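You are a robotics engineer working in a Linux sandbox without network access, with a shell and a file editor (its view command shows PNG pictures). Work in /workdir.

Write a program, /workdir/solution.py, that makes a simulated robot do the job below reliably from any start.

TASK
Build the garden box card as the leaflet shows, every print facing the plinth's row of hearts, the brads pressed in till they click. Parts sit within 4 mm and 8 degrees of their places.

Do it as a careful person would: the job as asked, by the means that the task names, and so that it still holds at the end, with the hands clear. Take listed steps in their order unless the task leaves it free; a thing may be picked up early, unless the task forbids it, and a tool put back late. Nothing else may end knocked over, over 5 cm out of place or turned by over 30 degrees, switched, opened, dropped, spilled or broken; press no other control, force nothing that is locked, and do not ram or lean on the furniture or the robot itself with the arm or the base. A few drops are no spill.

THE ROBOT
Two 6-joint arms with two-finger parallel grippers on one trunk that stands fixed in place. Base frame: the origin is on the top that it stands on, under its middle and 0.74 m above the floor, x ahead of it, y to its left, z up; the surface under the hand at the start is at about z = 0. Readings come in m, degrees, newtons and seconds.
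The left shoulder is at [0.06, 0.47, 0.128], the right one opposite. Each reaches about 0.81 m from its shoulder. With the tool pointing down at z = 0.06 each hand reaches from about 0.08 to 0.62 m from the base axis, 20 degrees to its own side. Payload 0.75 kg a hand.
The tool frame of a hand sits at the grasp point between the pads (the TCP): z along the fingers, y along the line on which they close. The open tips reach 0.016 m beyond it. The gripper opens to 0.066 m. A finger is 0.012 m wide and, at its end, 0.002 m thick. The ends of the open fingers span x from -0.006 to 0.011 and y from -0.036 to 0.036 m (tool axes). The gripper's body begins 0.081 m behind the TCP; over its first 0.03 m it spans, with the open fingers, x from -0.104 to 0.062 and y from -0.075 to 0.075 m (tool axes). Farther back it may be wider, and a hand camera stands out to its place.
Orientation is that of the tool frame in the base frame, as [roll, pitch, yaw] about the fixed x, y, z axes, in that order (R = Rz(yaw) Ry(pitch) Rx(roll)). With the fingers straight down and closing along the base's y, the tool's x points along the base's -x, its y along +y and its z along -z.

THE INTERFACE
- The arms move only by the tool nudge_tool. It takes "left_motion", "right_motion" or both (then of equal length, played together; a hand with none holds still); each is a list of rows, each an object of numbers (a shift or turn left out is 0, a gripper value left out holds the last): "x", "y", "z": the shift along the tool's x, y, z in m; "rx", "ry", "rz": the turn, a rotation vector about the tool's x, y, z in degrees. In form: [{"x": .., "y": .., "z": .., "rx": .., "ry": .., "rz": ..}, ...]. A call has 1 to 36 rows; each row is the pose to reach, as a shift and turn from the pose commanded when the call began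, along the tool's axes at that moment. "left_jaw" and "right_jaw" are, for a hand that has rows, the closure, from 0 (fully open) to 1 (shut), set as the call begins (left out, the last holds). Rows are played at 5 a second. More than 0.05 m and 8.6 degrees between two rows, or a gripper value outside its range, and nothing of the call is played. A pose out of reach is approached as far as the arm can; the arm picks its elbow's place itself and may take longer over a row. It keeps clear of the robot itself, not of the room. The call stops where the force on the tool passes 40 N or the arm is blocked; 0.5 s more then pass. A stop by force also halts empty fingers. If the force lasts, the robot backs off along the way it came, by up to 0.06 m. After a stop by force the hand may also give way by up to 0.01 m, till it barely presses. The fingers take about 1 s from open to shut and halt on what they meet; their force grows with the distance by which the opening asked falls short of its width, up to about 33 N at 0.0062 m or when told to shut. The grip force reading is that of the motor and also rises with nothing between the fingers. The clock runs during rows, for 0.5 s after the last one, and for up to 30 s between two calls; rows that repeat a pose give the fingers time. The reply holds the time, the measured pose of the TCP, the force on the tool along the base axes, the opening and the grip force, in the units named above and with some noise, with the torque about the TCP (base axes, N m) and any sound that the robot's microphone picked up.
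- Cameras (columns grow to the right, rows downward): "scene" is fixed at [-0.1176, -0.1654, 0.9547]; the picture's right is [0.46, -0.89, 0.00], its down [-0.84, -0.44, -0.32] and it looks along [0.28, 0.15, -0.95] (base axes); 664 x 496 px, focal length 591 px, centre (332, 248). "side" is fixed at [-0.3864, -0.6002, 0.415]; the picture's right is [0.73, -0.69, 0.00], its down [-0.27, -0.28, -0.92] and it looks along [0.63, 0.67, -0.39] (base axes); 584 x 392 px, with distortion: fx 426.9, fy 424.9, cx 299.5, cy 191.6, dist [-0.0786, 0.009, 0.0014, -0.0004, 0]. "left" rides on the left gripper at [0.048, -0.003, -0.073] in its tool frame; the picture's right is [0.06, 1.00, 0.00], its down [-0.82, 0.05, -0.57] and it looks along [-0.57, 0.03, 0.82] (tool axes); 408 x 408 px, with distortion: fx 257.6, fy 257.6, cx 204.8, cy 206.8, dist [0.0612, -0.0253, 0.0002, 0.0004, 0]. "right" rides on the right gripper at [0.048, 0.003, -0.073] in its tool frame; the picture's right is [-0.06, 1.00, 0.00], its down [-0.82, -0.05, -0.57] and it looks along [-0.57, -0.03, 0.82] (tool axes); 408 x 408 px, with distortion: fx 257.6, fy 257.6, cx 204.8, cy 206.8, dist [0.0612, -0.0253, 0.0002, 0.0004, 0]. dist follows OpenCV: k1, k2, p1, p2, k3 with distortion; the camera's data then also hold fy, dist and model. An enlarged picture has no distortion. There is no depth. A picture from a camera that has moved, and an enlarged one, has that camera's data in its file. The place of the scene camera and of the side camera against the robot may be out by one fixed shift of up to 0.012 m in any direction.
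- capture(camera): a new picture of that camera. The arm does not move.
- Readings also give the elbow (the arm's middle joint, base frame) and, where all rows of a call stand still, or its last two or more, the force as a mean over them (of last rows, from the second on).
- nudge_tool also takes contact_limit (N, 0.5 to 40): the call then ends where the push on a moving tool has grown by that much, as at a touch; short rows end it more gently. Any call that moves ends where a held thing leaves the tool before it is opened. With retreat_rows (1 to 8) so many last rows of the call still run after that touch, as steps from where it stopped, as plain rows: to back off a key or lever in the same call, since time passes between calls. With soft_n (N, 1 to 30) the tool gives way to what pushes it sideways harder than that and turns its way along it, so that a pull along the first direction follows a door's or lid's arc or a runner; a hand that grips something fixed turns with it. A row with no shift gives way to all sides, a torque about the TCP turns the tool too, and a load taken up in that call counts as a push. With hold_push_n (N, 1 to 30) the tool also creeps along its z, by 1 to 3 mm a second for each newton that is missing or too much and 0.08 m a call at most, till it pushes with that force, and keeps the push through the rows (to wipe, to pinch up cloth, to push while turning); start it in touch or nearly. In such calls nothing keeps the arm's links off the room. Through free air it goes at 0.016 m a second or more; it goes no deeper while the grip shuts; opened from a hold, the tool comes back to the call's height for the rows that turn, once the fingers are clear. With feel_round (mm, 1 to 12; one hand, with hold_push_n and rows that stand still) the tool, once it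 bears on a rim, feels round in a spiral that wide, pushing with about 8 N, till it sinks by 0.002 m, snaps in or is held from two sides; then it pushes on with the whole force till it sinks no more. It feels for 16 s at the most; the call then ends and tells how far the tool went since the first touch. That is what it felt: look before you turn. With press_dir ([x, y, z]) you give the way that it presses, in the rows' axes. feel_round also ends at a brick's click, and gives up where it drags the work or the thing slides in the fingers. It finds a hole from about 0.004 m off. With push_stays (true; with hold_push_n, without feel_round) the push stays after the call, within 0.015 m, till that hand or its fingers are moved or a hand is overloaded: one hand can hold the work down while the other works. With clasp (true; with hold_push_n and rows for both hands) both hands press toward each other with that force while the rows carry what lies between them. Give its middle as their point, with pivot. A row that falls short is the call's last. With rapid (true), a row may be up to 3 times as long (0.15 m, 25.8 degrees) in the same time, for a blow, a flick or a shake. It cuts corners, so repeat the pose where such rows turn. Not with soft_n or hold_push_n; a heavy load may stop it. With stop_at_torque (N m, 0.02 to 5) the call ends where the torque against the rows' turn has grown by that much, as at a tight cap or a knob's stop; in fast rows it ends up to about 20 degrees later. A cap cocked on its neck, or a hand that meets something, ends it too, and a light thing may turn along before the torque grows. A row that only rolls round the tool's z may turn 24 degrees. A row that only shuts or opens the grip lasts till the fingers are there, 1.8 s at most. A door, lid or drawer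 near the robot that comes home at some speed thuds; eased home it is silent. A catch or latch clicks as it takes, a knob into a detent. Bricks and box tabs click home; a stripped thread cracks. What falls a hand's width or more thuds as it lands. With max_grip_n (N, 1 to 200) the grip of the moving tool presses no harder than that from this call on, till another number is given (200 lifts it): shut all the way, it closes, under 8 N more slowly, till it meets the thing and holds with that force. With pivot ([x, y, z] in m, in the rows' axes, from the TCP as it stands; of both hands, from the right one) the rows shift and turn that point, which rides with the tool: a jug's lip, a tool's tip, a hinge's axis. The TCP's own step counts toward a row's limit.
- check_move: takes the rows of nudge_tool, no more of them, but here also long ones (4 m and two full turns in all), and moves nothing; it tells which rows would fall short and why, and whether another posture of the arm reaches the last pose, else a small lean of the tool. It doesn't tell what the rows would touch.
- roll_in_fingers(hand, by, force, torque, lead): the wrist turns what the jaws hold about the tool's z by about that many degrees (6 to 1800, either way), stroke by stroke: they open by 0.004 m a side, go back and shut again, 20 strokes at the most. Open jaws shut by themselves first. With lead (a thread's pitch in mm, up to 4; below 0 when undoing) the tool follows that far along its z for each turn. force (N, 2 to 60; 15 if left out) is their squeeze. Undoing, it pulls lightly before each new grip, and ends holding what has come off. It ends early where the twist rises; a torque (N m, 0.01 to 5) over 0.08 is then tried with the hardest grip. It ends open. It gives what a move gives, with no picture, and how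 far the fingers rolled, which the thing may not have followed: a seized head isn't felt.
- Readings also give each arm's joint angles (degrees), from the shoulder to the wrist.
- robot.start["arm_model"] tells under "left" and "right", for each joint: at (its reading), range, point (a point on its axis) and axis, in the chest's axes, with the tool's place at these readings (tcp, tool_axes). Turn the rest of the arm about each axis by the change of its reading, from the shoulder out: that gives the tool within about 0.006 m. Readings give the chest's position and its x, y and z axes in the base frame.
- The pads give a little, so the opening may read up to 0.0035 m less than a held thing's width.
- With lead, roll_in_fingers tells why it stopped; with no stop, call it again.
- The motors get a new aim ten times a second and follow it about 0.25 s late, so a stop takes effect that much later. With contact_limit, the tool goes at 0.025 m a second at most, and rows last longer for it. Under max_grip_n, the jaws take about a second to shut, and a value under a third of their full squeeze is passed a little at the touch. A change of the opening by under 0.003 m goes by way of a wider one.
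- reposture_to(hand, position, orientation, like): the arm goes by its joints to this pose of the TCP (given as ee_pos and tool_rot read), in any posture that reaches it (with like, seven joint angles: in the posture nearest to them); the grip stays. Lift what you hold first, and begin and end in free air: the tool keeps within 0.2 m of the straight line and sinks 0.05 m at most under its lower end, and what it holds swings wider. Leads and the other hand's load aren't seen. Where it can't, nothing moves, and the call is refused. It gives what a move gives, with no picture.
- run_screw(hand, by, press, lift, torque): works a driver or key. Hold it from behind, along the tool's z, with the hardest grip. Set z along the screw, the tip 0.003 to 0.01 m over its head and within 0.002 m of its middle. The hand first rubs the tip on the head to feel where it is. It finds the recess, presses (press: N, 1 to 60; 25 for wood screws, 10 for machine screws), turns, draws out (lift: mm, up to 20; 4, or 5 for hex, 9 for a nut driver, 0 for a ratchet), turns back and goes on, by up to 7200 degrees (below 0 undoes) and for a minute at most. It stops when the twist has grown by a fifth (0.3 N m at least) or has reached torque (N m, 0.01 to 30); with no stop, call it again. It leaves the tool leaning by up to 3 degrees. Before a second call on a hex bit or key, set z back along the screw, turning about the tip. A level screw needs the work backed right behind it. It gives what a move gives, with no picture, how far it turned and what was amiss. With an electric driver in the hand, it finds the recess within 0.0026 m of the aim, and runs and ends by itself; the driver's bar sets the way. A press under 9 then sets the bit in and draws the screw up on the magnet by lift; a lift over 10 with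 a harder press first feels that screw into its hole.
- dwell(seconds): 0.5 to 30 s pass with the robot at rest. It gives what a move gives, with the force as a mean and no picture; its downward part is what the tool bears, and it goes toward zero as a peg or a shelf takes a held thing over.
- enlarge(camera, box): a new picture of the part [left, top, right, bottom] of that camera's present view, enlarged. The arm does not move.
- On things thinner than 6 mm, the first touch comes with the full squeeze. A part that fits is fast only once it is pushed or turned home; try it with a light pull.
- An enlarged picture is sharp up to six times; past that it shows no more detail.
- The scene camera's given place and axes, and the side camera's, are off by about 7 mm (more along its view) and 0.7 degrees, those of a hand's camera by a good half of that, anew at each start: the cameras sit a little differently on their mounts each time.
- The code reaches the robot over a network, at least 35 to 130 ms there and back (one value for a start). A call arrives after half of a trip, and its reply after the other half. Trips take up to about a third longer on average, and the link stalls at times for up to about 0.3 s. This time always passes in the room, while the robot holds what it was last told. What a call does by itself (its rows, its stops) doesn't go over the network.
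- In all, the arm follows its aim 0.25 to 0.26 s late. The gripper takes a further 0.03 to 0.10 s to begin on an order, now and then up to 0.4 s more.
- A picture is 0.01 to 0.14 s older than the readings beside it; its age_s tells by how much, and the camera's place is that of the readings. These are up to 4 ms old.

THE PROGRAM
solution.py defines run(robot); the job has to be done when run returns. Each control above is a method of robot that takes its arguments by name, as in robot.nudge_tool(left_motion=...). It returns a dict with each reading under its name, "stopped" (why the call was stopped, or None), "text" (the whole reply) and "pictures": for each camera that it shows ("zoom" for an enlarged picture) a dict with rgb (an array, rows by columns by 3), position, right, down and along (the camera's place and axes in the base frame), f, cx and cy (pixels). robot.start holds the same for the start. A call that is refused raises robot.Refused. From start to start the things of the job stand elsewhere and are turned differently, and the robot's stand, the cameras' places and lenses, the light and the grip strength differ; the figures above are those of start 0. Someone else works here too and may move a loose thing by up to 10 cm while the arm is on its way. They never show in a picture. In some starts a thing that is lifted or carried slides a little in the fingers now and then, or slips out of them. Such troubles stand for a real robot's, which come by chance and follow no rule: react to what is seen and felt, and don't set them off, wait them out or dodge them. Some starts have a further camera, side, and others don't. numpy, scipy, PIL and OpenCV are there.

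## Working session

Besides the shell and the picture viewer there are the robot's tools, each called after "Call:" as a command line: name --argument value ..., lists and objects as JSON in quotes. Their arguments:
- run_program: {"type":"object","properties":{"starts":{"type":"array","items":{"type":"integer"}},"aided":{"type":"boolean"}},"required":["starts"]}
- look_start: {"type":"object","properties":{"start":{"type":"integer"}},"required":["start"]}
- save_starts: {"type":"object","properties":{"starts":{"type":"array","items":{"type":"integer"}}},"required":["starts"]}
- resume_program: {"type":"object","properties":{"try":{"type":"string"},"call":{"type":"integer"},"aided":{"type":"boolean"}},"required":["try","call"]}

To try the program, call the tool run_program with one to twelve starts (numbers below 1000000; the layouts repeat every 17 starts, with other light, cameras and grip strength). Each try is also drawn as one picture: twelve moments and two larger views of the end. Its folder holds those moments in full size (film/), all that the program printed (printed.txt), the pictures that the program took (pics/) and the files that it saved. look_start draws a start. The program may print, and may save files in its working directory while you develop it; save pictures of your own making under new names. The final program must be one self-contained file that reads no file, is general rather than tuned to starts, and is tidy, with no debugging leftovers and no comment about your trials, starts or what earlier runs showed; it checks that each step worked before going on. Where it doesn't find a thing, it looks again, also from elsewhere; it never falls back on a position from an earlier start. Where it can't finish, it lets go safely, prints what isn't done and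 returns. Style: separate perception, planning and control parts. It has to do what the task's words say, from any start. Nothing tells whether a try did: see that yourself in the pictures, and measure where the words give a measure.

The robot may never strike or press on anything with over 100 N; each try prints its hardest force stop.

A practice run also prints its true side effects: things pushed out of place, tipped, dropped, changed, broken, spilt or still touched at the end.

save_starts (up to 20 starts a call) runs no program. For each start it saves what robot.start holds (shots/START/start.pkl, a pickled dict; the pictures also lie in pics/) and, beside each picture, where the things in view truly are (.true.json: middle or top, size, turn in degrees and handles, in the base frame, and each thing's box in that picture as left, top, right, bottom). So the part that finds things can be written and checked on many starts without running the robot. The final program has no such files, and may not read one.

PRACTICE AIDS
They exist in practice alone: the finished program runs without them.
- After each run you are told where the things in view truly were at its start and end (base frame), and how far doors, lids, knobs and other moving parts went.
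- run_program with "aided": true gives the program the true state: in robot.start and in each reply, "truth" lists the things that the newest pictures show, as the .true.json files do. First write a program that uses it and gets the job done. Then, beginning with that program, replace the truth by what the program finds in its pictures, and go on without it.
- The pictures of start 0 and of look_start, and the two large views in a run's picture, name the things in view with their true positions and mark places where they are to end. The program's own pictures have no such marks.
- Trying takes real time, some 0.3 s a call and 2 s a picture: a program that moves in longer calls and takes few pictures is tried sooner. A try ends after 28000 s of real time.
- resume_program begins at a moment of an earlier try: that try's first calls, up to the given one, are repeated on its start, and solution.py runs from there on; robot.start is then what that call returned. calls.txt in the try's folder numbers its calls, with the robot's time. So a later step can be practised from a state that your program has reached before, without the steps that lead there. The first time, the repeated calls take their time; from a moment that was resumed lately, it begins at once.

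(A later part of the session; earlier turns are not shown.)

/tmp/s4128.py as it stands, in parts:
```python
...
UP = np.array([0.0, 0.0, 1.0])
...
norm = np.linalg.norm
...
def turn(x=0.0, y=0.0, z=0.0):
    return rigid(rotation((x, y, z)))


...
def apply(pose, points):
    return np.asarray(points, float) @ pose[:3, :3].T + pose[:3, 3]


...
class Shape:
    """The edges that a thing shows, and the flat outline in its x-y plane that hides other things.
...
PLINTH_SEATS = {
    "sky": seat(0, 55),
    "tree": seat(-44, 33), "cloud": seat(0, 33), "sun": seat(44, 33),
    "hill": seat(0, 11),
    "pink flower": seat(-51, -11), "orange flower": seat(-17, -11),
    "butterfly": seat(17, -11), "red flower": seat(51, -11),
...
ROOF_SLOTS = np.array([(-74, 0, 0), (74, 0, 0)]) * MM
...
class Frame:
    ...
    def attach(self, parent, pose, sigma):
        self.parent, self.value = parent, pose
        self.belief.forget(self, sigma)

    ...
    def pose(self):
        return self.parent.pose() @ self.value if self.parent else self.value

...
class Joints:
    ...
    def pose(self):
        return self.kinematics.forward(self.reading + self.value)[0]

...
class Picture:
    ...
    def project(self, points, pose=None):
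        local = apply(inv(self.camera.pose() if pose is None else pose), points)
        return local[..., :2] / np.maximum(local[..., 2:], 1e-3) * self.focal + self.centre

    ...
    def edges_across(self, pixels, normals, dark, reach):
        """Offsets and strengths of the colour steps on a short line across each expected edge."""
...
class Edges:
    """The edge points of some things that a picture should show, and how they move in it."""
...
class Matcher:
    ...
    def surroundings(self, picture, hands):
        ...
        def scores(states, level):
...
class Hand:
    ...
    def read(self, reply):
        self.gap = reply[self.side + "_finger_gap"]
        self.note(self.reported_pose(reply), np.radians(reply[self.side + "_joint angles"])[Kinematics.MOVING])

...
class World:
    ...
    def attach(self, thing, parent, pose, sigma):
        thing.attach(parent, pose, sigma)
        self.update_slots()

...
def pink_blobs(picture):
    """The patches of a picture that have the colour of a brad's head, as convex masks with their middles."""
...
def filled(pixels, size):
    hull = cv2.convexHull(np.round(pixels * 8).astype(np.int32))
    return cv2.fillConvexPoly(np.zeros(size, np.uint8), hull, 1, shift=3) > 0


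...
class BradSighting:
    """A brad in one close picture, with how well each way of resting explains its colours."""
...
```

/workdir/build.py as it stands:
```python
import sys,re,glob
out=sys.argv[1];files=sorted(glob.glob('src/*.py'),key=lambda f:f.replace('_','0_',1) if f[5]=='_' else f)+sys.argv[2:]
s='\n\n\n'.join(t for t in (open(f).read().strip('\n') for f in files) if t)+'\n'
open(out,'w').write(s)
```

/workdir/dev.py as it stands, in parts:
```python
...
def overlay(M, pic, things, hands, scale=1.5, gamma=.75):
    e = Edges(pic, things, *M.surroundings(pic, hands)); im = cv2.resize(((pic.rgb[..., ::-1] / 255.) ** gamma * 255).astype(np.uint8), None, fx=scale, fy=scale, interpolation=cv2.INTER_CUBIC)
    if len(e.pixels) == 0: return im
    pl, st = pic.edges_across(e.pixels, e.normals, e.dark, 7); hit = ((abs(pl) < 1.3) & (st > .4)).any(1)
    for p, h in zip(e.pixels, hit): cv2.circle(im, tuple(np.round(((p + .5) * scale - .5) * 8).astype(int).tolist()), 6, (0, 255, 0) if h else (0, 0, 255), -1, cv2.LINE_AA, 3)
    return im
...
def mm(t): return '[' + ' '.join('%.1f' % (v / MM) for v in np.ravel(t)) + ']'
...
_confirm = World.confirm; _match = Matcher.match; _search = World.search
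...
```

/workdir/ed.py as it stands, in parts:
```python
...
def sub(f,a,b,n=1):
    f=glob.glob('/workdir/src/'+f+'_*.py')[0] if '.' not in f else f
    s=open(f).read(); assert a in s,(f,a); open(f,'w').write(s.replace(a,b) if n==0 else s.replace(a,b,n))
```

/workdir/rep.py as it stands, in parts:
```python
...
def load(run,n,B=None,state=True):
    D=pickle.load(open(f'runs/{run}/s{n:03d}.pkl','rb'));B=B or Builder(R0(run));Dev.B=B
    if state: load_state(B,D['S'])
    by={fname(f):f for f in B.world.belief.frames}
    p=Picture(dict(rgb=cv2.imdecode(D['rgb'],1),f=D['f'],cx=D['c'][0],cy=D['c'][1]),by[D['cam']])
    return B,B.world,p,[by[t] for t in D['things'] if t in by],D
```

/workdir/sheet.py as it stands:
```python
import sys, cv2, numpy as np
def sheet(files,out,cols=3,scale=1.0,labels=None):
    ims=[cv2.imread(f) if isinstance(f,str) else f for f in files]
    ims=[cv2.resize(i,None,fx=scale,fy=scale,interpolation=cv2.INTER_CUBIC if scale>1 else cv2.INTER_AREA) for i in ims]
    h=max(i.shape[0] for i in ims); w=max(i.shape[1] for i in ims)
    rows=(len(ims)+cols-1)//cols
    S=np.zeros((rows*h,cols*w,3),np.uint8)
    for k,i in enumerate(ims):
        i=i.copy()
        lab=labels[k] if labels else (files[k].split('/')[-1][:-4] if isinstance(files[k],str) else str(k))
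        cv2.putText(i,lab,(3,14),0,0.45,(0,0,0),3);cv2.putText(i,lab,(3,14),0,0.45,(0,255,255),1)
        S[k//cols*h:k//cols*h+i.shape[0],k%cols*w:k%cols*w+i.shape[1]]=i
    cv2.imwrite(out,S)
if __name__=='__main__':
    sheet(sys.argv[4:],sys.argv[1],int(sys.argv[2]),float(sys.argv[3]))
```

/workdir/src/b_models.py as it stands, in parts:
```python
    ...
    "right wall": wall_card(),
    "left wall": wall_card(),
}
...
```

```bash
cd /workdir && cat runs/016_start0/log.txt | cut -c1-120
```

```text
   0 == probe sim 0 real 0
   5 back right 0 [ 0.5   0.6  -1.15 -0.8   1.14  0.8 ] [-1.9 0.9 0.1]
   6     [0.7 -0.0 -5.1] [ 0.02  0.6  -0.15 -0.25  0.22  0.07]
   7     [0.1 -0.9 -4.2] [-0.05  0.23  0.32  0.04 -0.02 -0.01]
   8     [0.2 0.4 -1.3] [-0.04  0.17 -0.03  0.07 -0.06 -0.09]
   9     [-0.1 0.7 2.5] [-0.02  0.09 -0.59  0.12  0.43 -0.01]
  10     [-0.1 0.4 -0.8] [ 0.08  0.06  0.07 -0.14 -0.18  0.1 ]
  11    rest [-0.1 0.4 -0.7]
  11 back right 1 [ 0.5   0.6  -1.15 -0.8   1.14  0.8 ] [-1.9 0.9 0.0]
  12     [0.4 -0.1 -2.1] [ 0.05  0.31 -0.19 -0.26  0.25  0.12]
  13     [0.5 -0.0 -3.3] [-0.    0.34 -0.   -0.14  0.04  0.01]
  14     [0.1 0.9 -2.0] [-0.1   0.3  -0.1   0.31 -0.08 -0.11]
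  15     [-0.4 0.0 -3.0] [-0.01  0.22  0.16  0.13 -0.08 -0.09]
  16     [1.1 -0.5 -0.1] [-0.08 -0.07  0.14 -0.11 -0.11 -0.16]
  17    rest [1.2 -0.5 0.1]
  17 back right 2 [ 0.5   0.6  -1.15 -0.8   1.14  0.8 ] [-1.9 0.9 0.0]
  18     [0.9 -0.7 -5.5] [-0.15  0.49  0.1   0.1   0.13 -0.41]
  19     [-1.0 0.6 -4.2] [ 0.16  0.49 -0.1  -0.1   0.09  0.42]
  20     [0.2 0.1 -0.9] [ 0.09  0.16 -0.14 -0.31  0.1  -0.09]
  21     [0.4 0.2 0.1] [-0.06  0.07 -0.13  0.07  0.05  0.05]
  22     [-0.4 0.1 -0.5] [-0.05 -0.2   0.5   0.27 -0.55  0.01]
  23    rest [-0.4 0.1 -0.2]
  24 back right 0 [-0.5  -0.6  -0.93  0.8   1.21 -0.8 ] [-0.6 0.3 7.4]
  25     [1.5 -0.5 0.4] [-0.23 -0.09 -0.   -0.12 -0.1  -0.22]
  26     [0.8 0.4 1.6] [-0.24  0.08 -0.39  0.14  0.32 -0.36]
  27     [-1.4 -0.3 -1.9] [ 0.14 -0.05  0.43  0.1  -0.32  0.23]
  28     [0.2 -0.3 0.4] [ 0.05 -0.29  0.19 -0.15 -0.22  0.17]
  29     [0.4 0.4 1.2] [-0.07  0.14 -0.37  0.05  0.35 -0.11]
  30    rest [-0.0 0.5 0.8]
  30 back right 1 [-0.5  -0.6  -0.92  0.8   1.21 -0.8 ] [-0.6 0.3 7.4]
  31     [1.1 -0.2 0.8] [-0.17 -0.17 -0.01 -0.07 -0.09 -0.17]
  32     [0.9 -0.1 0.6] [-0.09 -0.09 -0.03 -0.1  -0.07 -0.13]
  33     [-0.8 0.1 0.5] [ 0.05  0.06 -0.16  0.12  0.31  0.02]
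  34     [-0.4 -1.3 -0.7] [ 0.05 -0.19  0.31 -0.14 -0.08  0.06]
  35     [0.4 1.9 0.3] [-0.01  0.27 -0.29  0.18 -0.07 -0.07]
  36    rest [0.2 1.7 -0.1]
  36 back right 2 [-0.5  -0.6  -0.93  0.8   1.21 -0.8 ] [-0.6 0.3 7.4]
  37     [1.1 1.0 1.0] [-0.13  0.04 -0.23  0.05 -0.05 -0.44]
  38     [-0.2 -1.1 0.2] [-0.2  -0.23  0.16  0.14  0.05 -0.14]
  39     [0.9 0.6 0.1] [-0.17  0.23 -0.22  0.09  0.05 -0.21]
  40     [0.6 -0.1 0.5] [-0.04  0.06 -0.15 -0.09  0.15  0.41]
  41     [-0.6 -0.2 -0.3] [ 0.23 -0.16  0.2  -0.16 -0.15  0.16]
  42    rest [-0.6 0.1 -0.9]
  44 back left 0 [-0.5 -0.6 -1.  -0.8  1.1  0.8] [6.5 2.4 9.9]
  45     [0.2 -2.4 0.6] [ 0.03  0.31 -0.58  0.07  0.07 -0.17]
  46     [-0.2 0.6 -1.6] [ 0.06  0.07  0.2  -0.11 -0.04 -0.24]
  47     [-0.1 0.5 -0.1] [-0.08 -0.07  0.13  0.16 -0.02  0.21]
  48     [0.4 -0.3 1.7] [-0.02 -0.14 -0.12 -0.05  0.01 -0.19]
  49     [0.4 0.3 1.5] [-0.12 -0.08 -0.17  0.12  0.22  0.05]
  50    rest [0.4 0.3 1.2]
  50 back left 1 [-0.5  -0.6  -1.01 -0.8   1.1   0.8 ] [6.5 2.4 10.0]
  51     [0.6 -0.5 2.4] [-0.16 -0.3  -0.01  0.24 -0.2  -0.56]
  52     [-1.0 -0.7 -1.7] [ 0.11  0.27 -0.08  0.1   0.01  0.09]
  53     [1.3 1.3 -2.3] [ 0.    0.08  0.32 -0.43 -0.12  0.26]
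  54     [-1.0 -0.4 2.1] [ 0.04  0.   -0.4   0.22  0.42 -0.39]
  55     [1.5 -0.5 1.2] [-0.19  0.03 -0.28  0.05  0.07  0.2 ]
  56    rest [1.4 -0.4 0.8]
  56 back left 2 [-0.5 -0.6 -1.  -0.8  1.1  0.8] [6.5 2.4 9.9]
  57     [1.2 -1.1 -1.8] [-0.17  0.18  0.07  0.15 -0.42 -0.57]
  58     [-0.3 -0.9 0.8] [ 0.18  0.17 -0.41 -0.23  0.29  0.19]
  59     [0.0 0.9 -2.4] [-0.09  0.15  0.24  0.11 -0.03  0.02]
  60     [-0.2 0.2 2.0] [-0.01 -0.31  0.07  0.06 -0.04 -0.09]
  61     [0.1 0.4 2.4] [-0.   -0.29 -0.03 -0.05  0.08  0.12]
  62    rest [-0.1 0.4 1.8]
  63   state plinth [200.0 30.0 18.0] -90.0 left [0. 0. 0. 0. 0. 0.] [0.0 0.0 0.0 0.0 0.0 0.0] right [0. 0. 0. 0. 0. 0.]
  63   truth plinth [0.22, 0.023, 0.009] -174.0
```

```bash
cd /workdir && cat rep.py ed.py; grep -n "== roof" runs/014_start0/log.txt; awk '/== roof/,/== brad 1/' runs/014_start0/log.txt | grep -v touch | cut -c1-210 | sed -e 's/sky[0-9:. ]*tre.*ban[0-9]*:[0-9.]*//' | head -90
```

```text
import sys,os,pickle
os.system('python3 build.py /tmp/r%d.py dev.py'%os.getpid());exec(compile(open('/tmp/r%d.py'%os.getpid()).read(),'/tmp/r%d.py'%os.getpid(),'exec'))
from sheet import sheet
Dev.quiet=True;Dev.out=sys.stdout
class R0:
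    Refused=Exception
    def __init__(s,run): s.start=pickle.load(open(f'runs/{run}/start.pkl','rb'))
def load(run,n,B=None,state=True):
    D=pickle.load(open(f'runs/{run}/s{n:03d}.pkl','rb'));B=B or Builder(R0(run));Dev.B=B
    if state: load_state(B,D['S'])
    by={fname(f):f for f in B.world.belief.frames}
    p=Picture(dict(rgb=cv2.imdecode(D['rgb'],1),f=D['f'],cx=D['c'][0],cy=D['c'][1]),by[D['cam']])
    return B,B.world,p,[by[t] for t in D['things'] if t in by],D
import glob
def sub(f,a,b,n=1):
    f=glob.glob('/workdir/src/'+f+'_*.py')[0] if '.' not in f else f
    s=open(f).read(); assert a in s,(f,a); open(f,'w').write(s.replace(a,b) if n==0 else s.replace(a,b,n))
27: 467 == roof sim 731 real 80
 467 == roof sim 731 real 80
 467   offset roof [322.6 -89.7 -98.1 0.2 -0.0 1.5]
 469   see 11 right -> right rack OK rig197:0.98 roo184:0.92 rel [0.3 -0.3 0.1 0.1 0.0 0.0] own [0.3 -0.5 0.0 -0.0 0.0 0.0] 0.3s
 472   see 12 right -> right rack OK rig44:0.98 roo124:1.00 rel [-0.4 0.6 -0.0 0.0 -0.0 -0.0] own [-0.2 0.3 -0.0 0.0 -0.0 -0.0] 0.4s
 474   settle right 1 [-1.8 -1.2 -2.5] -> [0.0 0.6 0.2]
 475   settle right 0 [-0.7 -0.0 -0.7] -> [-0.7 -0.0 -0.7]
 477   gap right [0.0] [50.8] 32.8
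 481   see 13 left -> plinth OK pli24:1.00 ban42:0.62 mea101:0.81 hil87:0.89 sky151:0.75 lef161:0.81 rig190:0.99 red115:0.83 but142:0.89 pin112:0.90 ora121:0.88 sun124:0.90 tre138:0.89 clo139:0.95 rel [-0.2 -0.
 481   offset roof [318.5 -87.3 -74.4 0.9 0.5 1.5]
 484   see 14 right -> plinth OK sky32:0.72 rel [-0.0 1.2 0.4 0.1 -0.0 0.0] own [-0.1 0.1 0.0 0.0 0.0 0.0] 0.4s
 484   see 15 right -> roof OK roo116:0.99 rel [0.7 -0.2 -0.2 0.0 -0.4 0.1] own [0.7 -0.1 -0.2 -0.0 -0.4 0.1] 0.1s
 485   see 16 left -> plinth OK pli24:1.00 ban42:1.00 mea102:0.73 hil87:0.90 sky53:0.87 lef136:0.79 rig177:0.98 red115:0.73 but142:0.80 pin112:0.83 ora121:0.83 sun95:0.94 tre138:0.98 clo139:0.96 rel [0.1 0.1 -0
 485   see 17 left -> roof OK roo105:0.90 rel [0.0 0.2 0.7 -0.7 0.2 -0.0] own [0.2 0.1 0.2 -0.5 0.1 0.0] 0.1s
 485   roof [0.8 -0.6 20.9 0.6 0.3 28.8] tabs [-0.2 -0.1 -4.4 0.3]
 487   see 18 left -> plinth OK pli11:1.00 mea46:0.83 hil83:0.92 sky45:0.71 lef93:0.75 rig145:0.96 red115:0.78 but142:0.83 pin65:0.91 ora96:0.89 sun74:0.92 tre98:0.92 clo106:0.87 rel [0.0 0.0 -0.0 -0.0 -0.0 -0.
 487   see 19 left -> roof OK roo119:0.66 rel [-1.0 -0.3 -0.4 0.2 0.0 0.1] own [-0.3 -0.0 -0.1 0.2 0.0 0.0] 0.1s
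 495   settle right 8 [-0.3 0.7 -2.2] -> [0.4 -0.1 2.1]
 497   see 20 left -> plinth OK pli13:1.00 mea59:0.75 hil87:0.78 sky60:0.88 lef97:0.63 rig138:0.97 red115:0.78 but142:0.85 pin76:0.87 ora113:0.88 sun60:0.95 tre82:0.88 clo89:0.91 rel [-0.0 -0.0 0.0 -0.0 0.0 0.0
 497   see 21 left -> roof OK roo122:0.92 rel [-0.2 0.2 0.7 -0.0 2.4 0.0] own [-0.2 0.0 0.8 -0.0 2.4 0.0] 0.1s
 497   roof [-1.3 0.3 8.1 -1.3 0.4 8.1] tabs [0.9 0.0 -4.5 0.3]
 499   see 22 left -> plinth OK pli10:1.00 mea34:0.74 hil80:0.81 sky26:0.62 lef97:0.59 rig147:0.97 red115:0.78 but138:0.83 pin57:0.89 ora89:0.89 sun80:1.00 tre111:0.84 clo119:0.87 rel [-0.0 0.0 -0.0 -0.0 0.0 0.
 499   see 23 left -> roof OK roo112:0.91 rel [-0.2 0.1 -0.2 -0.0 0.0 0.0] own [-0.1 0.0 -0.1 -0.0 0.0 0.0] 0.1s
 501   settle right 2 [0.9 -0.5 2.7] -> [0.3 -0.2 1.0]
 503   see 24 left -> plinth OK pli12:1.00 mea55:0.78 hil86:0.74 sky51:0.90 lef89:0.70 rig138:0.98 red115:0.77 but142:0.87 pin74:0.88 ora109:0.82 sun61:0.97 tre84:0.92 clo91:0.90 rel [-0.0 -0.0 0.0 -0.0 0.0 0.0
 503   see 25 left -> roof OK roo121:0.92 rel [-0.3 0.1 0.1 -0.0 1.8 0.0] own [-0.3 0.0 0.2 -0.0 1.8 0.0] 0.1s
 503   roof [-0.6 0.2 7.8 -0.6 0.5 9.4] tabs [1.4 0.2 -4.6 0.3]
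 505   see 26 left -> plinth OK pli11:1.00 mea40:0.65 hil82:0.90 sky20:0.70 lef93:0.60 rig145:0.96 red115:0.72 but140:0.83 pin59:0.81 ora91:0.88 sun77:0.96 tre104:0.88 clo115:0.90 rel [-0.0 -0.0 0.0 -0.0 0.0 0.
 505   see 27 left -> roof OK roo114:0.89 rel [0.1 0.1 -0.0 -0.0 -0.0 0.0] own [0.1 0.0 -0.0 -0.0 -0.0 0.0] 0.1s
 508   settle right 3 [0.5 -0.3 1.4] -> [-0.4 -0.5 0.0]
 510   see 28 left -> plinth OK pli12:1.00 mea52:0.79 hil85:0.78 sky20:0.95 lef91:0.67 rig137:0.98 red115:0.78 but142:0.89 pin70:0.93 ora103:0.86 sun65:0.97 tre88:0.82 clo94:0.89 rel [-0.0 -0.0 0.0 -0.0 0.0 0.0
 510   see 29 left -> roof OK roo118:0.94 rel [0.1 0.1 -0.2 -0.0 -0.0 0.0] own [0.1 0.0 -0.2 -0.0 -0.0 0.0] 0.1s
 510   roof [1.0 -0.4 7.6 0.9 -0.1 13.1] tabs [1.9 0.2 -4.6 0.1]
 512   see 30 left -> plinth OK pli11:1.00 mea48:0.94 hil84:0.90 sky17:0.94 lef91:0.60 rig139:0.97 red115:0.80 but142:0.88 pin66:0.89 ora96:0.95 sun74:0.93 tre90:0.90 clo97:0.87 rel [-0.0 -0.0 0.0 -0.0 0.0 0.0]
 512   see 31 left -> roof OK roo111:0.99 rel [-0.1 -0.0 -0.1 -0.0 0.0 -0.0] own [-0.1 0.0 -0.0 -0.0 0.0 -0.0] 0.1s
 514   settle right 2 [1.2 -0.6 -2.8] -> [-0.4 0.6 -0.0]
 516   see 32 left -> plinth OK pli13:0.92 mea51:0.96 hil84:0.82 sky21:0.95 lef92:0.63 rig138:0.98 red115:0.83 but142:0.89 pin69:0.88 ora98:0.85 sun64:0.97 tre86:0.87 clo94:0.90 rel [0.0 -0.0 0.0 -0.0 -0.0 -0.0
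 516   see 33 left -> roof OK roo115:0.97 rel [0.1 0.0 0.0 -0.0 0.1 -0.0] own [0.1 0.0 0.0 -0.0 0.1 -0.0] 0.1s
 516   roof [2.9 0.4 7.4 2.8 0.2 12.9] tabs [3.7 -0.2 -4.5 -0.1]
 518   see 34 left -> plinth OK pli12:0.92 mea40:0.90 hil82:0.90 sky11:1.00 lef93:0.72 rig146:0.97 red115:0.83 but140:0.92 pin60:0.87 ora92:0.90 sun83:0.92 tre102:0.83 clo111:0.92 rel [0.0 -0.0 0.0 -0.0 -0.0 0.
 518   see 35 left -> roof OK roo112:0.97 rel [-0.2 0.0 0.1 -0.0 -0.0 -0.0] own [-0.1 0.0 0.1 -0.0 -0.0 -0.0] 0.1s
 520   settle right 2 [0.6 -1.1 1.6] -> [0.1 0.6 -1.2]
 522   see 36 left -> plinth OK pli13:0.92 mea52:0.94 hil73:0.92 sky31:0.94 lef90:0.83 rig141:0.98 red115:0.83 but142:0.94 pin69:0.91 ora103:0.90 sun63:0.94 tre74:0.93 clo93:0.90 rel [0.0 -0.0 0.0 -0.0 -0.0 0.0
 522   see 37 left -> roof OK roo116:0.97 rel [0.3 0.0 0.1 -0.0 0.5 0.0] own [0.3 -0.0 0.1 -0.0 0.5 0.0] 0.1s
 522   roof [1.8 -0.3 7.6 1.7 0.1 12.6] tabs [4.8 -0.6 -4.6 -0.1]
 524   see 38 left -> plinth OK pli12:0.92 mea43:0.95 hil72:0.92 sky11:1.00 lef91:0.67 rig141:0.96 red115:0.84 but142:0.96 pin62:0.90 ora92:0.85 sun76:0.96 tre80:0.90 clo100:0.90 rel [0.0 -0.0 0.0 -0.0 -0.0 -0.
 524   see 39 left -> roof OK roo109:0.97 rel [-0.1 -0.0 -0.2 -0.0 -0.0 -0.0] own [-0.1 0.0 -0.1 -0.0 -0.0 -0.0] 0.1s
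 525   settle right 1 [0.5 -0.5 -1.2] -> [0.1 -0.6 -0.8]
 527   see 40 left -> plinth OK pli12:1.00 mea56:0.89 hil71:0.94 sky55:0.71 lef100:0.69 rig137:0.97 red115:0.83 but142:0.89 pin74:0.91 ora112:0.90 sun46:0.98 tre70:0.97 clo86:0.86 rel [-0.0 -0.0 0.0 0.0 -0.0 0.
 527   see 41 left -> roof OK roo113:0.97 rel [0.0 0.0 0.0 0.0 0.1 0.0] own [0.0 -0.0 0.0 0.0 0.1 0.0] 0.1s
 527   roof [4.7 -0.9 3.3 4.5 -0.6 10.4] tabs [5.5 -1.0 -4.8 -0.1]
 529   see 42 left -> plinth OK pli13:1.00 mea60:0.93 hil71:0.89 sky51:0.82 lef96:0.45 rig144:0.98 red115:0.79 but142:0.93 pin77:0.92 ora115:0.85 sun58:0.90 tre70:0.99 clo88:0.78 rel [-0.0 -0.0 0.0 -0.0 -0.0 0.
 529   see 43 left -> roof OK roo124:0.91 rel [-0.0 -0.0 0.0 0.0 -0.0 0.0] own [-0.0 -0.0 0.0 0.0 -0.0 0.0] 0.1s
 534   settle right 5 [0.7 0.1 1.1] -> [-0.3 0.1 -0.5]
 536   see 44 left -> plinth OK pli13:1.00 mea63:0.92 hil73:0.95 sky49:0.73 lef93:0.56 rig139:0.99 red115:0.86 but142:0.90 pin80:0.90 ora116:0.82 sun51:0.90 tre74:0.96 clo87:0.89 rel [0.0 -0.0 0.0 0.0 -0.0 0.0]
 536   see 45 left -> roof OK roo123:0.89 rel [-0.4 -0.0 -0.0 0.0 -1.4 0.0] own [-0.4 -0.0 -0.0 0.0 -1.4 0.0] 0.1s
 536   roof [-3.2 -1.6 4.4 -3.3 -0.5 7.8] tabs [3.7 -1.1 -5.3 -0.2]
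 538   see 46 left -> plinth OK pli13:1.00 mea63:0.94 hil80:0.90 sky49:0.84 lef93:0.43 rig146:0.98 red115:0.83 but142:0.92 pin80:0.89 ora117:0.83 sun61:0.97 tre76:0.97 clo88:0.91 rel [0.0 -0.0 0.0 -0.0 -0.0 -0.
 538   see 47 left -> roof OK roo127:0.82 rel [0.1 -0.1 -0.1 0.0 -0.0 0.0] own [0.0 -0.0 -0.1 0.0 -0.0 0.0] 0.1s
 539   settle right 1 [0.6 -0.5 1.7] -> [-0.2 0.2 0.6]
 541   see 48 left -> plinth OK pli15:0.93 ban2:1.00 mea68:0.88 hil87:0.86 sky49:0.76 lef108:0.38 rig139:0.93 red115:0.88 but142:0.94 pin87:0.87 ora120:0.84 sun44:0.95 tre75:0.91 clo73:0.86 rel [0.0 -0.0 0.0 -0
 541   see 49 left -> roof OK roo121:0.93 rel [0.4 -0.1 0.1 0.0 1.3 0.0] own [0.4 -0.0 0.1 0.0 1.3 0.0] 0.1s
 541   roof [-5.4 -2.0 5.0 -5.4 -1.3 2.1] tabs [2.3 -0.8 -5.2 -0.4]
 544   settle right 3 [-5.4 -2.0 3.5 -5.4 -1.3 0.6] -> [-0.0 -0.4 0.9 -0.0 -0.5 0.5]
 546   gap right [62.0] [61.9] 0.0
 549   see 50 left -> plinth OK pli23:1.00 ban38:0.97 mea107:0.81 hil87:0.91 sky67:0.70 lef114:0.54 rig164:0.93 red115:0.83 but142:0.92 pin111:0.87 ora120:0.86 sun48:0.79 tre71:0.96 clo65:0.97 roo150:0.94 rel [
 549   offset roof [-0.7 -0.3 -0.3 0.2 -0.1 0.1]
 549   state plinth [189.4 61.3 17.4] -89.5 left [ 1.7  0.1  1.  -4.4 -2.2  0.8] [0.5 -0.1 0.5 -0.0 -0.2 0.0] right [-0.7 -0.4  0.1  1.   1.4  3. ] [-0.0 0.1 0.1 0.0 -0.0 -0.0]
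 549   truth plinth [0.191, 0.059, 0.009] -89.0
 549 == brad 1 sim 836 real 275
```

View /workdir/runs/014_start0/o020.jpg

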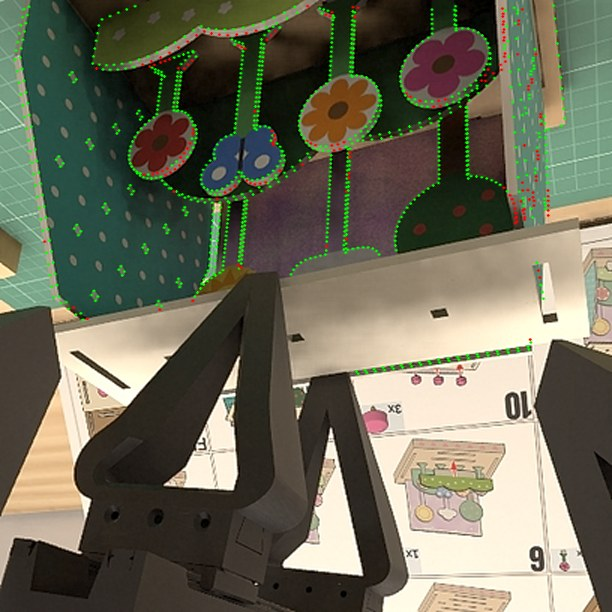

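View /workdir/runs/014_start0/o050.jpg

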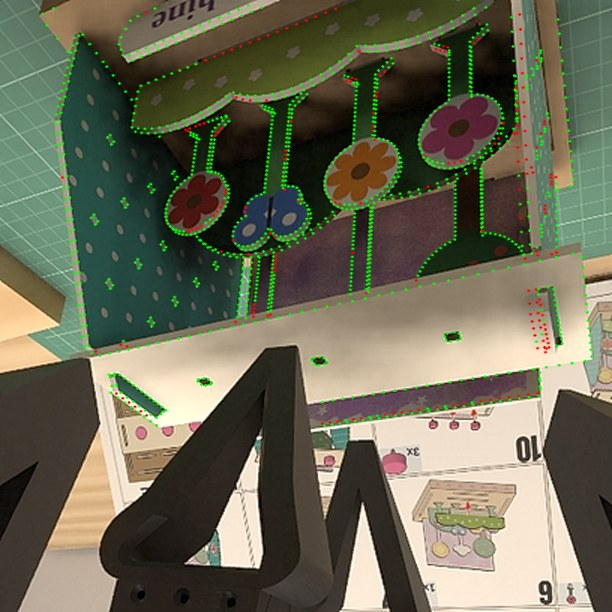

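```bash
cd /workdir && cat > /tmp/e1.py <<'E'
from ed import sub
sub('b','''    meet there, and a kind: the picture gets darker across a DARK edge, and a SMOOTH one shows only
    where it is the thing's contour.
    """

    PLAIN, DARK, SMOOTH = range(3)''','''    meet there, and a kind: the picture gets darker across a DARK edge, a SMOOTH one shows only where
    it is the thing's contour, and a PRINTED one only where its face is well turned to the camera.
    """

    PLAIN, DARK, SMOOTH, PRINTED = range(4)''')
sub('b','''hole=False, face_slope=0.0, side_slope=0.0):''','''hole=False, face_slope=0.0, side_slope=0.0, kind=PLAIN):''')
sub('b','''across + side_slope * UP * facing, self.DARK * hole)''','''across + side_slope * UP * facing, self.DARK if hole else kind)''')
sub('b','''facing, facing, 2.7, side_slope=99)''','''facing, facing, 2.7, kind=Shape.PRINTED)''')
sub('c','''            seen = np.where(rows[:, 15] == Shape.SMOOTH, facing.prod(1) < 0, facing.max(1) > 0.02) \\
''','''            seen = np.select([rows[:, 15] == Shape.SMOOTH, rows[:, 15] == Shape.PRINTED],
                             [facing.prod(1) < 0, facing[:, 0] > 0.35], facing.max(1) > 0.02) \\
''')
E
PYTHONPATH=. python3 /tmp/e1.py; cat > t31.py <<'E'
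exec(open('rep.py').read())
np.set_printoptions(precision=2,suppress=True,linewidth=220)
for n in (13,16,20,24,28,32,36,40,44,48,50):
    B,W,p,things,D=load('014_start0',n)
    w=W.cards['left wall']
    _confirm(W,p,[t for t in things if t is not w])
    out=[]
    for lean in np.arange(-6,6.1,.5):
        w.value=PLINTH_SEATS['left wall']@turn(x=-lean/114)
        e=Edges(p,[w],*W.matcher.surroundings(p,W.hands.values()))
        pl,st=p.edges_across(e.pixels,e.normals,e.dark,7)
        out.append((st*np.exp(-.5*(pl/1.)**2)).max(1).mean())
    w.attach(W.plinth,PLINTH_SEATS['left wall'],W.STANDING); r=_confirm(W,p,[w])
    print(n,len(e.pixels),(np.array(out)*100).astype(int),'best',np.arange(-6,6.1,.5)[np.argmax(out)],'fit',mm(apply(w.value,(0,.114,0))-ROOF_SLOTS[0]),r)
E
python3 t31.py
```

```text
13 124 [29 39 39 31 35 35 40 35 27 38 51 63 58 39 28 30 37 40 39 37 34 32 36 33 31] best -0.5 fit [-0.3 -0.0 114.0] {'left wall': 0.9516129032258065}
16 98 [38 45 40 39 37 36 38 36 41 42 51 65 65 48 38 37 41 44 45 43 38 38 40 39 37] best -0.5 fit [-0.2 -0.1 114.0] {'left wall': 0.9895833333333334}
20 73 [32 32 30 33 34 33 26 36 43 39 37 42 46 46 43 41 40 38 46 54 52 40 36 33 39] best 3.5 fit [3.6 -0.1 113.9] {'left wall': 0.7808219178082192}
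24 61 [42 40 32 27 32 34 33 42 39 40 38 41 43 46 49 47 39 39 47 62 65 54 42 39 45] best 4.0 fit [3.8 -0.1 113.9] {'left wall': 0.9016393442622951}
28 64 [38 41 34 33 37 28 32 41 40 40 39 39 38 41 46 49 40 35 42 54 62 57 47 41 43] best 4.0 fit [4.0 -0.2 113.9] {'left wall': 0.8888888888888888}
32 62 [41 43 34 37 32 32 31 45 42 41 38 37 39 39 38 35 40 41 49 41 34 36 49 60 61] best 6.0 fit [5.7 -0.3 113.8] {'left wall': 0.9016393442622951}
36 62 [39 41 36 32 36 28 34 43 45 40 40 42 42 40 45 48 47 38 39 45 59 64 57 48 44] best 4.5 fit [4.4 -0.2 113.9] {'left wall': 0.9016393442622951}
40 71 [39 32 28 33 29 26 27 34 32 33 33 32 31 34 35 42 39 45 48 43 37 44 57 55 49] best 5.0 fit [3.0 0.1 114.0] {'left wall': 0.8028169014084507}
44 64 [40 21 20 45 57 32 25 38 41 44 46 48 43 39 41 49 51 46 43 39 40 44 48 44 40] best -4.0 fit [-4.1 -0.0 113.9] {'left wall': 0.84375}
48 75 [34 43 57 38 21 16 41 52 51 40 39 42 41 37 36 38 41 40 39 35 31 35 38 36 33] best -5.0 fit [-5.0 -0.0 113.9] {'left wall': 0.7954545454545454}
50 86 [37 30 26 32 45 34 36 50 50 41 42 56 62 56 45 40 42 47 45 43 43 43 42 42 39] best 0.0 fit [-0.0 -0.2 114.0] {'left wall': 0.8705882352941177}
```

```bash
cd /workdir && awk '/== brad 1/,0' runs/014_start0/log.txt | cut -c1-230 | sed -e 's/sky[0-9:. ]*lef/lef/; s/red[0-9:. ]*but.*clo[0-9]*:[0-9.]*//' | head -100; grep -i -h "snap" runs/014_start0/calls.txt | head -3 | cut -c1-600
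```

```text
 549 == brad 1 sim 836 real 275
 552   spots [94.4 -33.9 11.0] [-40.8 -300.2 11.0] [49.0 122.2 11.0] all 3
 554   sight right [94.4 -33.9 11.0] {44: (230, 0.93), 0: (0, 0.909), 90: (210, 0.876), 180: (0, 0.863)}
 556   sight right [94.4 -33.9 11.0] {44: (290, 0.945), 90: (310, 0.917), 0: (0, 0.899), 180: (0, 0.838)}
 556   see 51 right -> brad 1 OK bra36:0.67 rel [-0.1 0.5 1.0 2.1 1.2 -0.0] own [-0.1 0.5 1.0 2.1 1.2 -0.0] 0.3s
 556   bradplan right angle 10 at [92.2 -30.3 7.1] axis [ 0.21 -0.68  0.7 ] hole 45 spin 0 0.3s
 559   see 52 right -> brad 1 FAIL bra54:0.54 rel [-0.0 -0.0 -0.0 -0.0 -0.0 0.0] own [0.0 0.0 -0.0 0.0 0.0 -0.0] 0.3s
 559   see 53 right -> brad 1 FAIL bra54:0.48 rel [-0.0 -0.0 -0.0 -0.0 -0.0 0.0] own [0.0 0.0 -0.0 0.0 0.0 -0.0] 0.1s
 559   see 54 right -> brad 1 FAIL bra54:0.43 rel [-0.0 -0.0 -0.0 -0.0 -0.0 0.0] own [0.0 0.0 -0.0 0.0 0.0 -0.0] 0.1s
 559 LOST brad 1
 561   gap right [66.0] [65.8] 0.0
 562   sight right [92.2 -30.3 11.0] {44: (210, 0.935), 0: (0, 0.933), 180: (0, 0.874), 90: (210, 0.812)}
 565   sight right [92.2 -30.3 11.0] {44: (330, 0.944), 90: (320, 0.915), 0: (0, 0.899), 180: (0, 0.857)}
 565   see 55 right -> brad 1 OK bra54:1.00 rel [-1.2 1.3 -0.6 0.5 0.1 7.3] own [-1.2 1.3 -0.4 0.5 0.1 7.3] 0.3s
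 565   bradplan right angle -20 at [93.9 -35.3 7.6] axis [ 0.   -0.01  1.  ] hole 0 spin 119 2.9s
 569   see 56 right -> brad 1 OK bra36:1.00 rel [-1.0 -0.2 -1.2 0.1 0.8 -0.0] own [-0.9 -0.2 -0.6 0.1 0.8 0.0] 0.3s
 571   see 57 right -> brad 1 OK bra36:0.97 rel [0.0 0.2 -0.4 -0.1 0.1 0.0] own [0.0 0.1 -0.2 -0.0 0.1 -0.0] 0.2s
 571   settle right 0 [0.7 -0.1 -1.8] -> [0.7 -0.1 -1.8]
 573   settle right 1 [-1.1 0.7 0.5] -> [-1.2 0.1 0.1]
 575   gap right [0.0] [16.2] 33.4
 576   touch right err [1.1 1.5 0.5] F [-1.1, 0.5, -2.4] gap 0.0162
 579   see 58 left -> plinth OK pli8:1.00 ban25:1.00 mea49:1.00 hil18:0.89 lef61:0.43 rig119:0.97 red106:0.90 but134:0.94 ora39:0.97 sun5:0.80 roo169:0.95 rel [-0.7 -0.0 0.4 -0.0 0.0 -0.0] own [-0.1 0.0 -0.0 -0.0 0.0 -
 583   see 59 right -> roof OK roo86:0.85 rel [1.2 -0.5 -0.3 -0.0 -0.1 0.1] own [0.1 0.0 -0.0 -0.0 -0.0 0.0] 0.4s
 583   see 60 right -> brad 1 FAIL bra18:1.00 rel [0.0 0.0 0.0 0.0 -0.0 0.0] own [0.0 0.0 0.0 0.0 0.0 0.0] 0.1s
 585   see 61 left -> roof OK roo77:0.99 rel [0.1 0.1 -0.4 -0.1 0.1 0.0] own [0.0 0.1 -0.1 -0.0 0.1 0.0] 0.3s
 585   see 62 left -> brad 1 OK bra38:0.95 rel [-0.0 -0.0 0.2 -0.0 0.1 0.0] own [-0.0 -0.0 0.2 -0.0 0.1 0.0] 0.0s
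 586   settle right 1 [1.0 0.2 2.8] -> [-0.4 -0.2 -1.0]
 587   touch right err [0.5 -0.2 -0.5] F [1.3, 6.1, 2.7] gap 0.016
 588   see 63 left -> roof OK roo56:0.98 rel [-0.7 0.0 -0.0 -0.1 0.0 0.0] own [-0.7 0.0 -0.0 -0.0 0.0 0.0] 0.4s
 588   see 64 left -> brad 1 OK bra31:0.97 rel [-0.1 0.0 -0.1 -0.1 0.1 0.0] own [-0.1 0.0 -0.1 -0.1 0.1 0.0] 0.0s
 589 SOUND heard: snap
 589   touch right err [0.4 -0.6 0.6] F [0.2, -2.4, 2.6] gap 0.016
 590   touch right err [0.6 1.8 2.0] F [1.1, 4.9, 10.0] gap 0.016
 591   touch right err [0.4 1.0 3.4] F [0.1, 4.7, 9.7] gap 0.016
 592   touch right err [0.4 1.5 5.4] F [0.6, 0.8, 9.0] gap 0.016
 593   touch right err [0.5 1.0 7.4] F [-0.4, -1.3, 8.1] gap 0.016
 594   touch right err [0.6 2.0 10.3] F [-0.2, -1.4, 10.5] gap 0.016
 595   gap right [25.0] [24.8] 0.0
 596   touch right err [-1.7 -2.3 -2.7] F [0.1, 0.6, -2.1] gap 0.0248
 598   see 65 left -> plinth OK pli9:1.00 ban27:0.81 mea50:0.76 hil27:0.85 lef66:0.76 rig108:0.98 red106:0.93 but136:0.83 ora41:0.78 sun10:0.70 roo130:0.98 bra60:0.98 rel [-0.1 0.2 0.1 0.1 -0.0 0.0] own [-0.0 0.0 -0.0 
 598   state plinth [189.1 61.1 17.6] -89.5 left [ 1.8  0.1  0.9 -4.4 -2.1  0.8] [-0.1 -0.3 0.6 -0.0 0.0 -0.0] right [-0.7 -0.4  0.1  1.   1.4  3. ] [0.4 -0.3 0.1 0.0 0.0 0.0]
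 598   truth plinth [0.191, 0.059, 0.009] -89.0
 598 == brad 2 sim 958 real 435
 601   sight right [-40.8 -300.2 11.0] {44: (250, 0.937), 0: (0, 0.909), 90: (270, 0.881), 180: (0, 0.874)}
 603   sight right [-40.8 -300.2 11.0] {44: (310, 0.938), 0: (0, 0.916), 90: (340, 0.895), 180: (0, 0.872)}
 603   see 66 right -> brad 2 FAIL bra54:0.46 rel [0.0 0.0 -0.0 0.0 -0.0 0.0] own [0.0 0.0 0.0 -0.0 0.0 0.0] 0.5s
 606   sight right [-40.8 -300.2 11.0] {44: (170, 0.934), 0: (0, 0.905), 90: (160, 0.889), 180: (0, 0.88)}
 606   see 67 right -> brad 2 OK bra54:0.87 rel [1.9 -0.5 -1.5 0.1 0.1 16.0] own [1.8 -0.5 -0.9 0.0 0.1 16.0] 0.4s
 606   bradplan right angle -10 at [-41.5 -301.8 7.1] axis [ 0. -0.  1.] hole 45 spin 80 0.8s
 609   see 68 right -> brad 2 OK bra36:0.92 rel [-0.8 -0.1 -1.0 -0.1 1.2 0.0] own [-0.8 -0.1 -0.5 -0.1 1.2 0.0] 0.4s
 611   see 69 right -> brad 2 OK bra36:1.00 rel [-0.4 -0.1 -0.2 0.0 0.1 0.0] own [-0.2 -0.1 -0.1 0.0 0.1 -0.0] 0.4s
 612   settle right 1 [0.5 -0.1 -2.1] -> [0.2 -0.3 0.0]
 613   settle right 0 [-1.1 -0.3 -0.3] -> [-1.1 -0.3 -0.3]
 615   gap right [0.0] [16.0] 33.3
 616   touch right err [0.1 -0.1 0.8] F [-0.9, 0.0, -2.5] gap 0.016
 619   see 70 left -> plinth OK mea14:0.93 hil11:0.55 lef7:0.43 rig108:1.00 red77:0.90 but60:0.78 roo112:0.99 bra60:0.98 rel [-0.2 -0.2 0.4 0.1 -0.0 -0.1] own [-0.0 -0.0 0.0 -0.0 0.0 0.0] 0.8s
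 622   see 71 right -> roof OK roo68:0.87 bra23:1.00 rel [0.9 -1.2 -0.0 -0.0 -0.1 -0.1] own [0.0 -0.0 0.0 0.0 -0.0 -0.1] 0.4s
 622   see 72 right -> brad 2 FAIL bra23:0.91 rel [0.0 0.0 0.0 -0.0 0.0 -0.0] own [0.0 0.0 0.0 0.0 -0.0 0.0] 0.1s
 624   see 73 left -> roof OK roo57:1.00 bra60:0.80 rel [0.0 0.1 -0.1 -0.0 0.0 0.0] own [-0.0 0.0 -0.0 -0.0 0.0 0.0] 0.5s
 624   see 74 left -> brad 2 OK bra26:0.96 rel [1.3 0.0 0.2 0.1 -1.1 0.0] own [1.3 0.0 0.2 0.1 -1.1 0.0] 0.1s
 629   settle right 5 [2.5 -0.1 -0.5] -> [-0.3 0.3 -0.8]
 630   touch right err [-0.1 1.0 2.4] F [0.7, 3.0, 1.4] gap 0.016
 631   see 75 left -> roof OK roo52:1.00 bra60:0.90 rel [-1.2 0.2 -0.0 -0.0 0.0 -0.0] own [-1.3 0.2 -0.0 -0.0 0.0 -0.0] 0.5s
 631   see 76 left -> brad 2 FAIL bra23:0.96 rel [0.0 -0.0 0.0 0.0 0.0 0.0] own [0.0 -0.0 0.0 -0.0 0.0 -0.0] 0.1s
 631   see 77 left -> brad 2 FAIL  rel [0.0 -0.0 0.0 0.0 0.0 0.0] own [0.0 -0.0 0.0 -0.0 0.0 -0.0] 0.1s
 631   see 78 left -> brad 2 FAIL bra16:0.75 rel [0.0 -0.0 0.0 0.0 0.0 0.0] own [0.0 -0.0 0.0 -0.0 0.0 -0.0] 0.1s
 633   see 79 left -> roof OK roo50:1.00 bra43:0.86 rel [0.4 -0.3 0.2 0.0 -0.0 -0.1] own [0.0 0.0 -0.0 0.0 -0.0 -0.0] 0.6s
 633   see 80 left -> brad 2 FAIL bra19:1.00 rel [0.0 0.0 -0.0 -0.0 -0.0 -0.0] own [0.0 -0.0 -0.0 -0.0 0.0 -0.0] 0.1s
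 633   see 81 left -> brad 2 FAIL bra20:1.00 rel [0.0 0.0 -0.0 -0.0 -0.0 -0.0] own [0.0 -0.0 -0.0 -0.0 0.0 -0.0] 0.1s
 633   see 82 left -> brad 2 FAIL bra20:1.00 rel [0.0 0.0 -0.0 -0.0 -0.0 -0.0] own [0.0 -0.0 -0.0 -0.0 0.0 -0.0] 0.1s
 635   see 83 left -> roof OK roo60:0.92 bra45:0.89 rel [0.4 -0.2 0.4 0.1 -0.1 -0.1] own [0.0 -0.0 0.0 0.0 -0.0 -0.0] 0.6s
 635   see 84 left -> brad 2 FAIL bra20:1.00 rel [0.0 -0.0 0.0 0.0 0.0 -0.0] own [-0.0 0.0 0.0 -0.0 -0.0 -0.0] 0.1s
 635   see 85 left -> brad 2 FAIL bra20:1.00 rel [0.0 -0.0 0.0 0.0 0.0 -0.0] own [-0.0 0.0 0.0 -0.0 -0.0 -0.0] 0.1s
 635   see 86 left -> brad 2 FAIL bra20:1.00 rel [0.0 -0.0 0.0 0.0 0.0 -0.0] own [-0.0 0.0 0.0 -0.0 -0.0 -0.0] 0.1s
 635 Traceback (most recent call last):
  File "solution.py", line 2305, in run
    try: step(); status(B)
         ~~~~^^
  File "solution.py", line 2164, in <lambda>
    yield brad.name, lambda brad=brad: self.insist(self.build_brad, brad)
                                       ~~~~~~~~~~~^^^^^^^^^^^^^^^^^^^^^^^
  File "solution.py", line 1852, in insist
    return step(*arguments)
  File "solution.py", line 2151, in build_brad
    self.seat_brad(self.arms[self.plans[brad].side], brad)
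    ~~~~~~~~~~~~~~^^^^^^^^^^^^^^^^^^^^^^^^^^^^^^^^^^^^^^^^
  File "solution.py", line 2125, in seat_brad
    watch.measure(roof, around)
    ~~~~~~~~~~~~~^^^^^^^^^^^^^^
  File "solution.py", line 1832, in measure
    self.move_on()
    ~~~~~~~~~~~~^^
  File "solution.py", line 1824, in move_on
    raise Trouble("the " + self.part.name + " cannot be seen from any side")
<run_path>.Trouble: the brad 2 cannot be seen from any side
```

```bash
cd /workdir && cat sheet.py; cat > t32.py <<'E'
exec(open('rep.py').read())
ims=[]
for n in (62,64,74,76,55,67):
    B,W,p,things,D=load('014_start0',n)
    r=_confirm(W,p,things,.5,10)
    c=p.project(apply(things[0].pose(),(0,0,.002))); h=int(p.focal*.019/norm(things[0].pose()[:3,3]-p.camera.pose()[:3,3]))
    s=450/(2*h); im=overlay(W.matcher,p,things,W.hands.values(),s); x,y=(c*s).astype(int); im=np.pad(im,((300,300),(300,300),(0,0)))
    ims.append(im[y+75:y+525,x+75:x+525]); print(n,r,h)
cv2.imwrite('/tmp/a.png',np.vstack([np.hstack(ims[:3]),np.hstack(ims[3:])]))
E
python3 t32.py
```

```text
import sys, cv2, numpy as np
def sheet(files,out,cols=3,scale=1.0,labels=None):
    ims=[cv2.imread(f) if isinstance(f,str) else f for f in files]
    ims=[cv2.resize(i,None,fx=scale,fy=scale,interpolation=cv2.INTER_CUBIC if scale>1 else cv2.INTER_AREA) for i in ims]
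    h=max(i.shape[0] for i in ims); w=max(i.shape[1] for i in ims)
    rows=(len(ims)+cols-1)//cols
    S=np.zeros((rows*h,cols*w,3),np.uint8)
    for k,i in enumerate(ims):
        i=i.copy()
        lab=labels[k] if labels else (files[k].split('/')[-1][:-4] if isinstance(files[k],str) else str(k))
        cv2.putText(i,lab,(3,14),0,0.45,(0,0,0),3);cv2.putText(i,lab,(3,14),0,0.45,(0,255,255),1)
        S[k//cols*h:k//cols*h+i.shape[0],k%cols*w:k%cols*w+i.shape[1]]=i
    cv2.imwrite(out,S)
if __name__=='__main__':
    sheet(sys.argv[4:],sys.argv[1],int(sys.argv[2]),float(sys.argv[3]))
62 {'brad 1': 0.9473684210526315} 89
64 {'brad 1': 0.967741935483871} 87
74 {'brad 2': 0.9615384615384616} 89
76 {'brad 2': 0.9565217391304348} 89
55 {'brad 1': 1.0} 117
67 {'brad 2': 0.8333333333333334} 113
```

View /tmp/a.png

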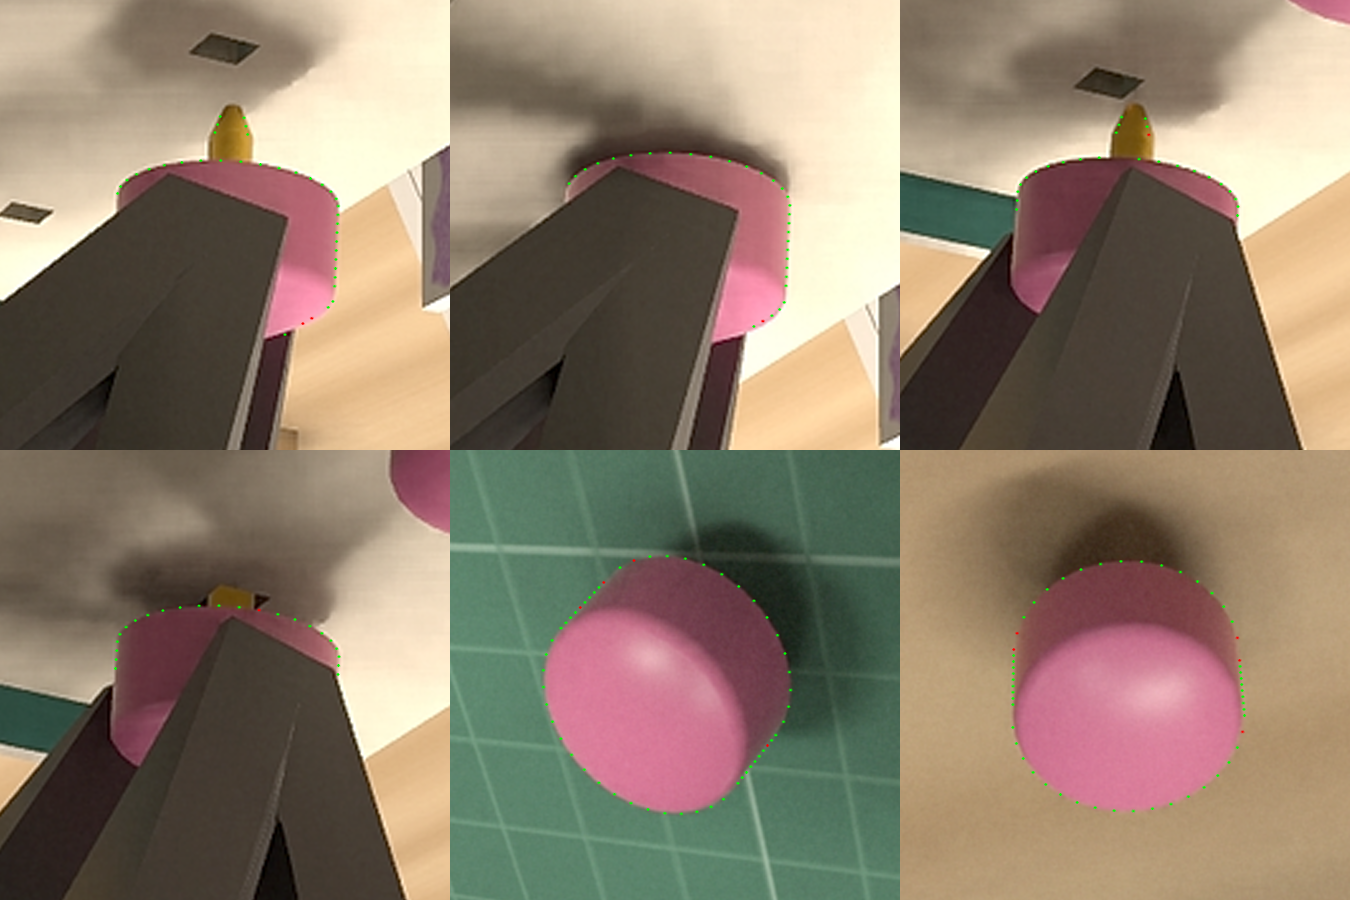

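```bash
cd /workdir && cat > t33.py <<'E'
exec(open('rep.py').read())
ims=[]
for n in (51,55,66,67):
    B,W,p,things,D=load('014_start0',n)
    spot=things[0].pose()[:3,3].copy(); spot[2]=.011
    blobs=pink_blobs(p); mask,mid=max(blobs,key=lambda b:b[0].sum())
    S=BradSighting(p,mask,mid,0.)
    pose=S.poses[0]; head=filled(p.project(apply(pose,S.HEAD_POINTS)),mask.shape)
    print(n,S.scores[0]-.02,S.scores.max(),mask.sum(),head.sum(),np.argwhere(head).mean(0)[::-1]-mid)
    im=p.rgb[...,::-1].copy()
    for m,c in((mask,(0,255,0)),(head,(255,255,0))): cv2.drawContours(im,cv2.findContours(m.astype(np.uint8),0,1)[0],-1,c,1)
    x,y=mid.astype(int); ims.append(cv2.resize(im[y-80:y+80,x-80:x+80],None,fx=2,fy=2))
cv2.imwrite('/tmp/a.png',np.hstack(ims))
E
python3 t33.py
```

```text
51 0.8793532338308457 0.9446078431372549 11828 12348 [-3.19834185 -4.50510771]
55 0.8792009914704382 0.9439838847137212 12537 13240 [ 3.19967432 -4.69145792]
66 0.8960384342758132 0.9383567265862267 11630 12444 [-2.6135739  -3.57216932]
67 0.8845470692717584 0.9341786935847167 11727 12676 [-0.09959081 -4.91942286]
```

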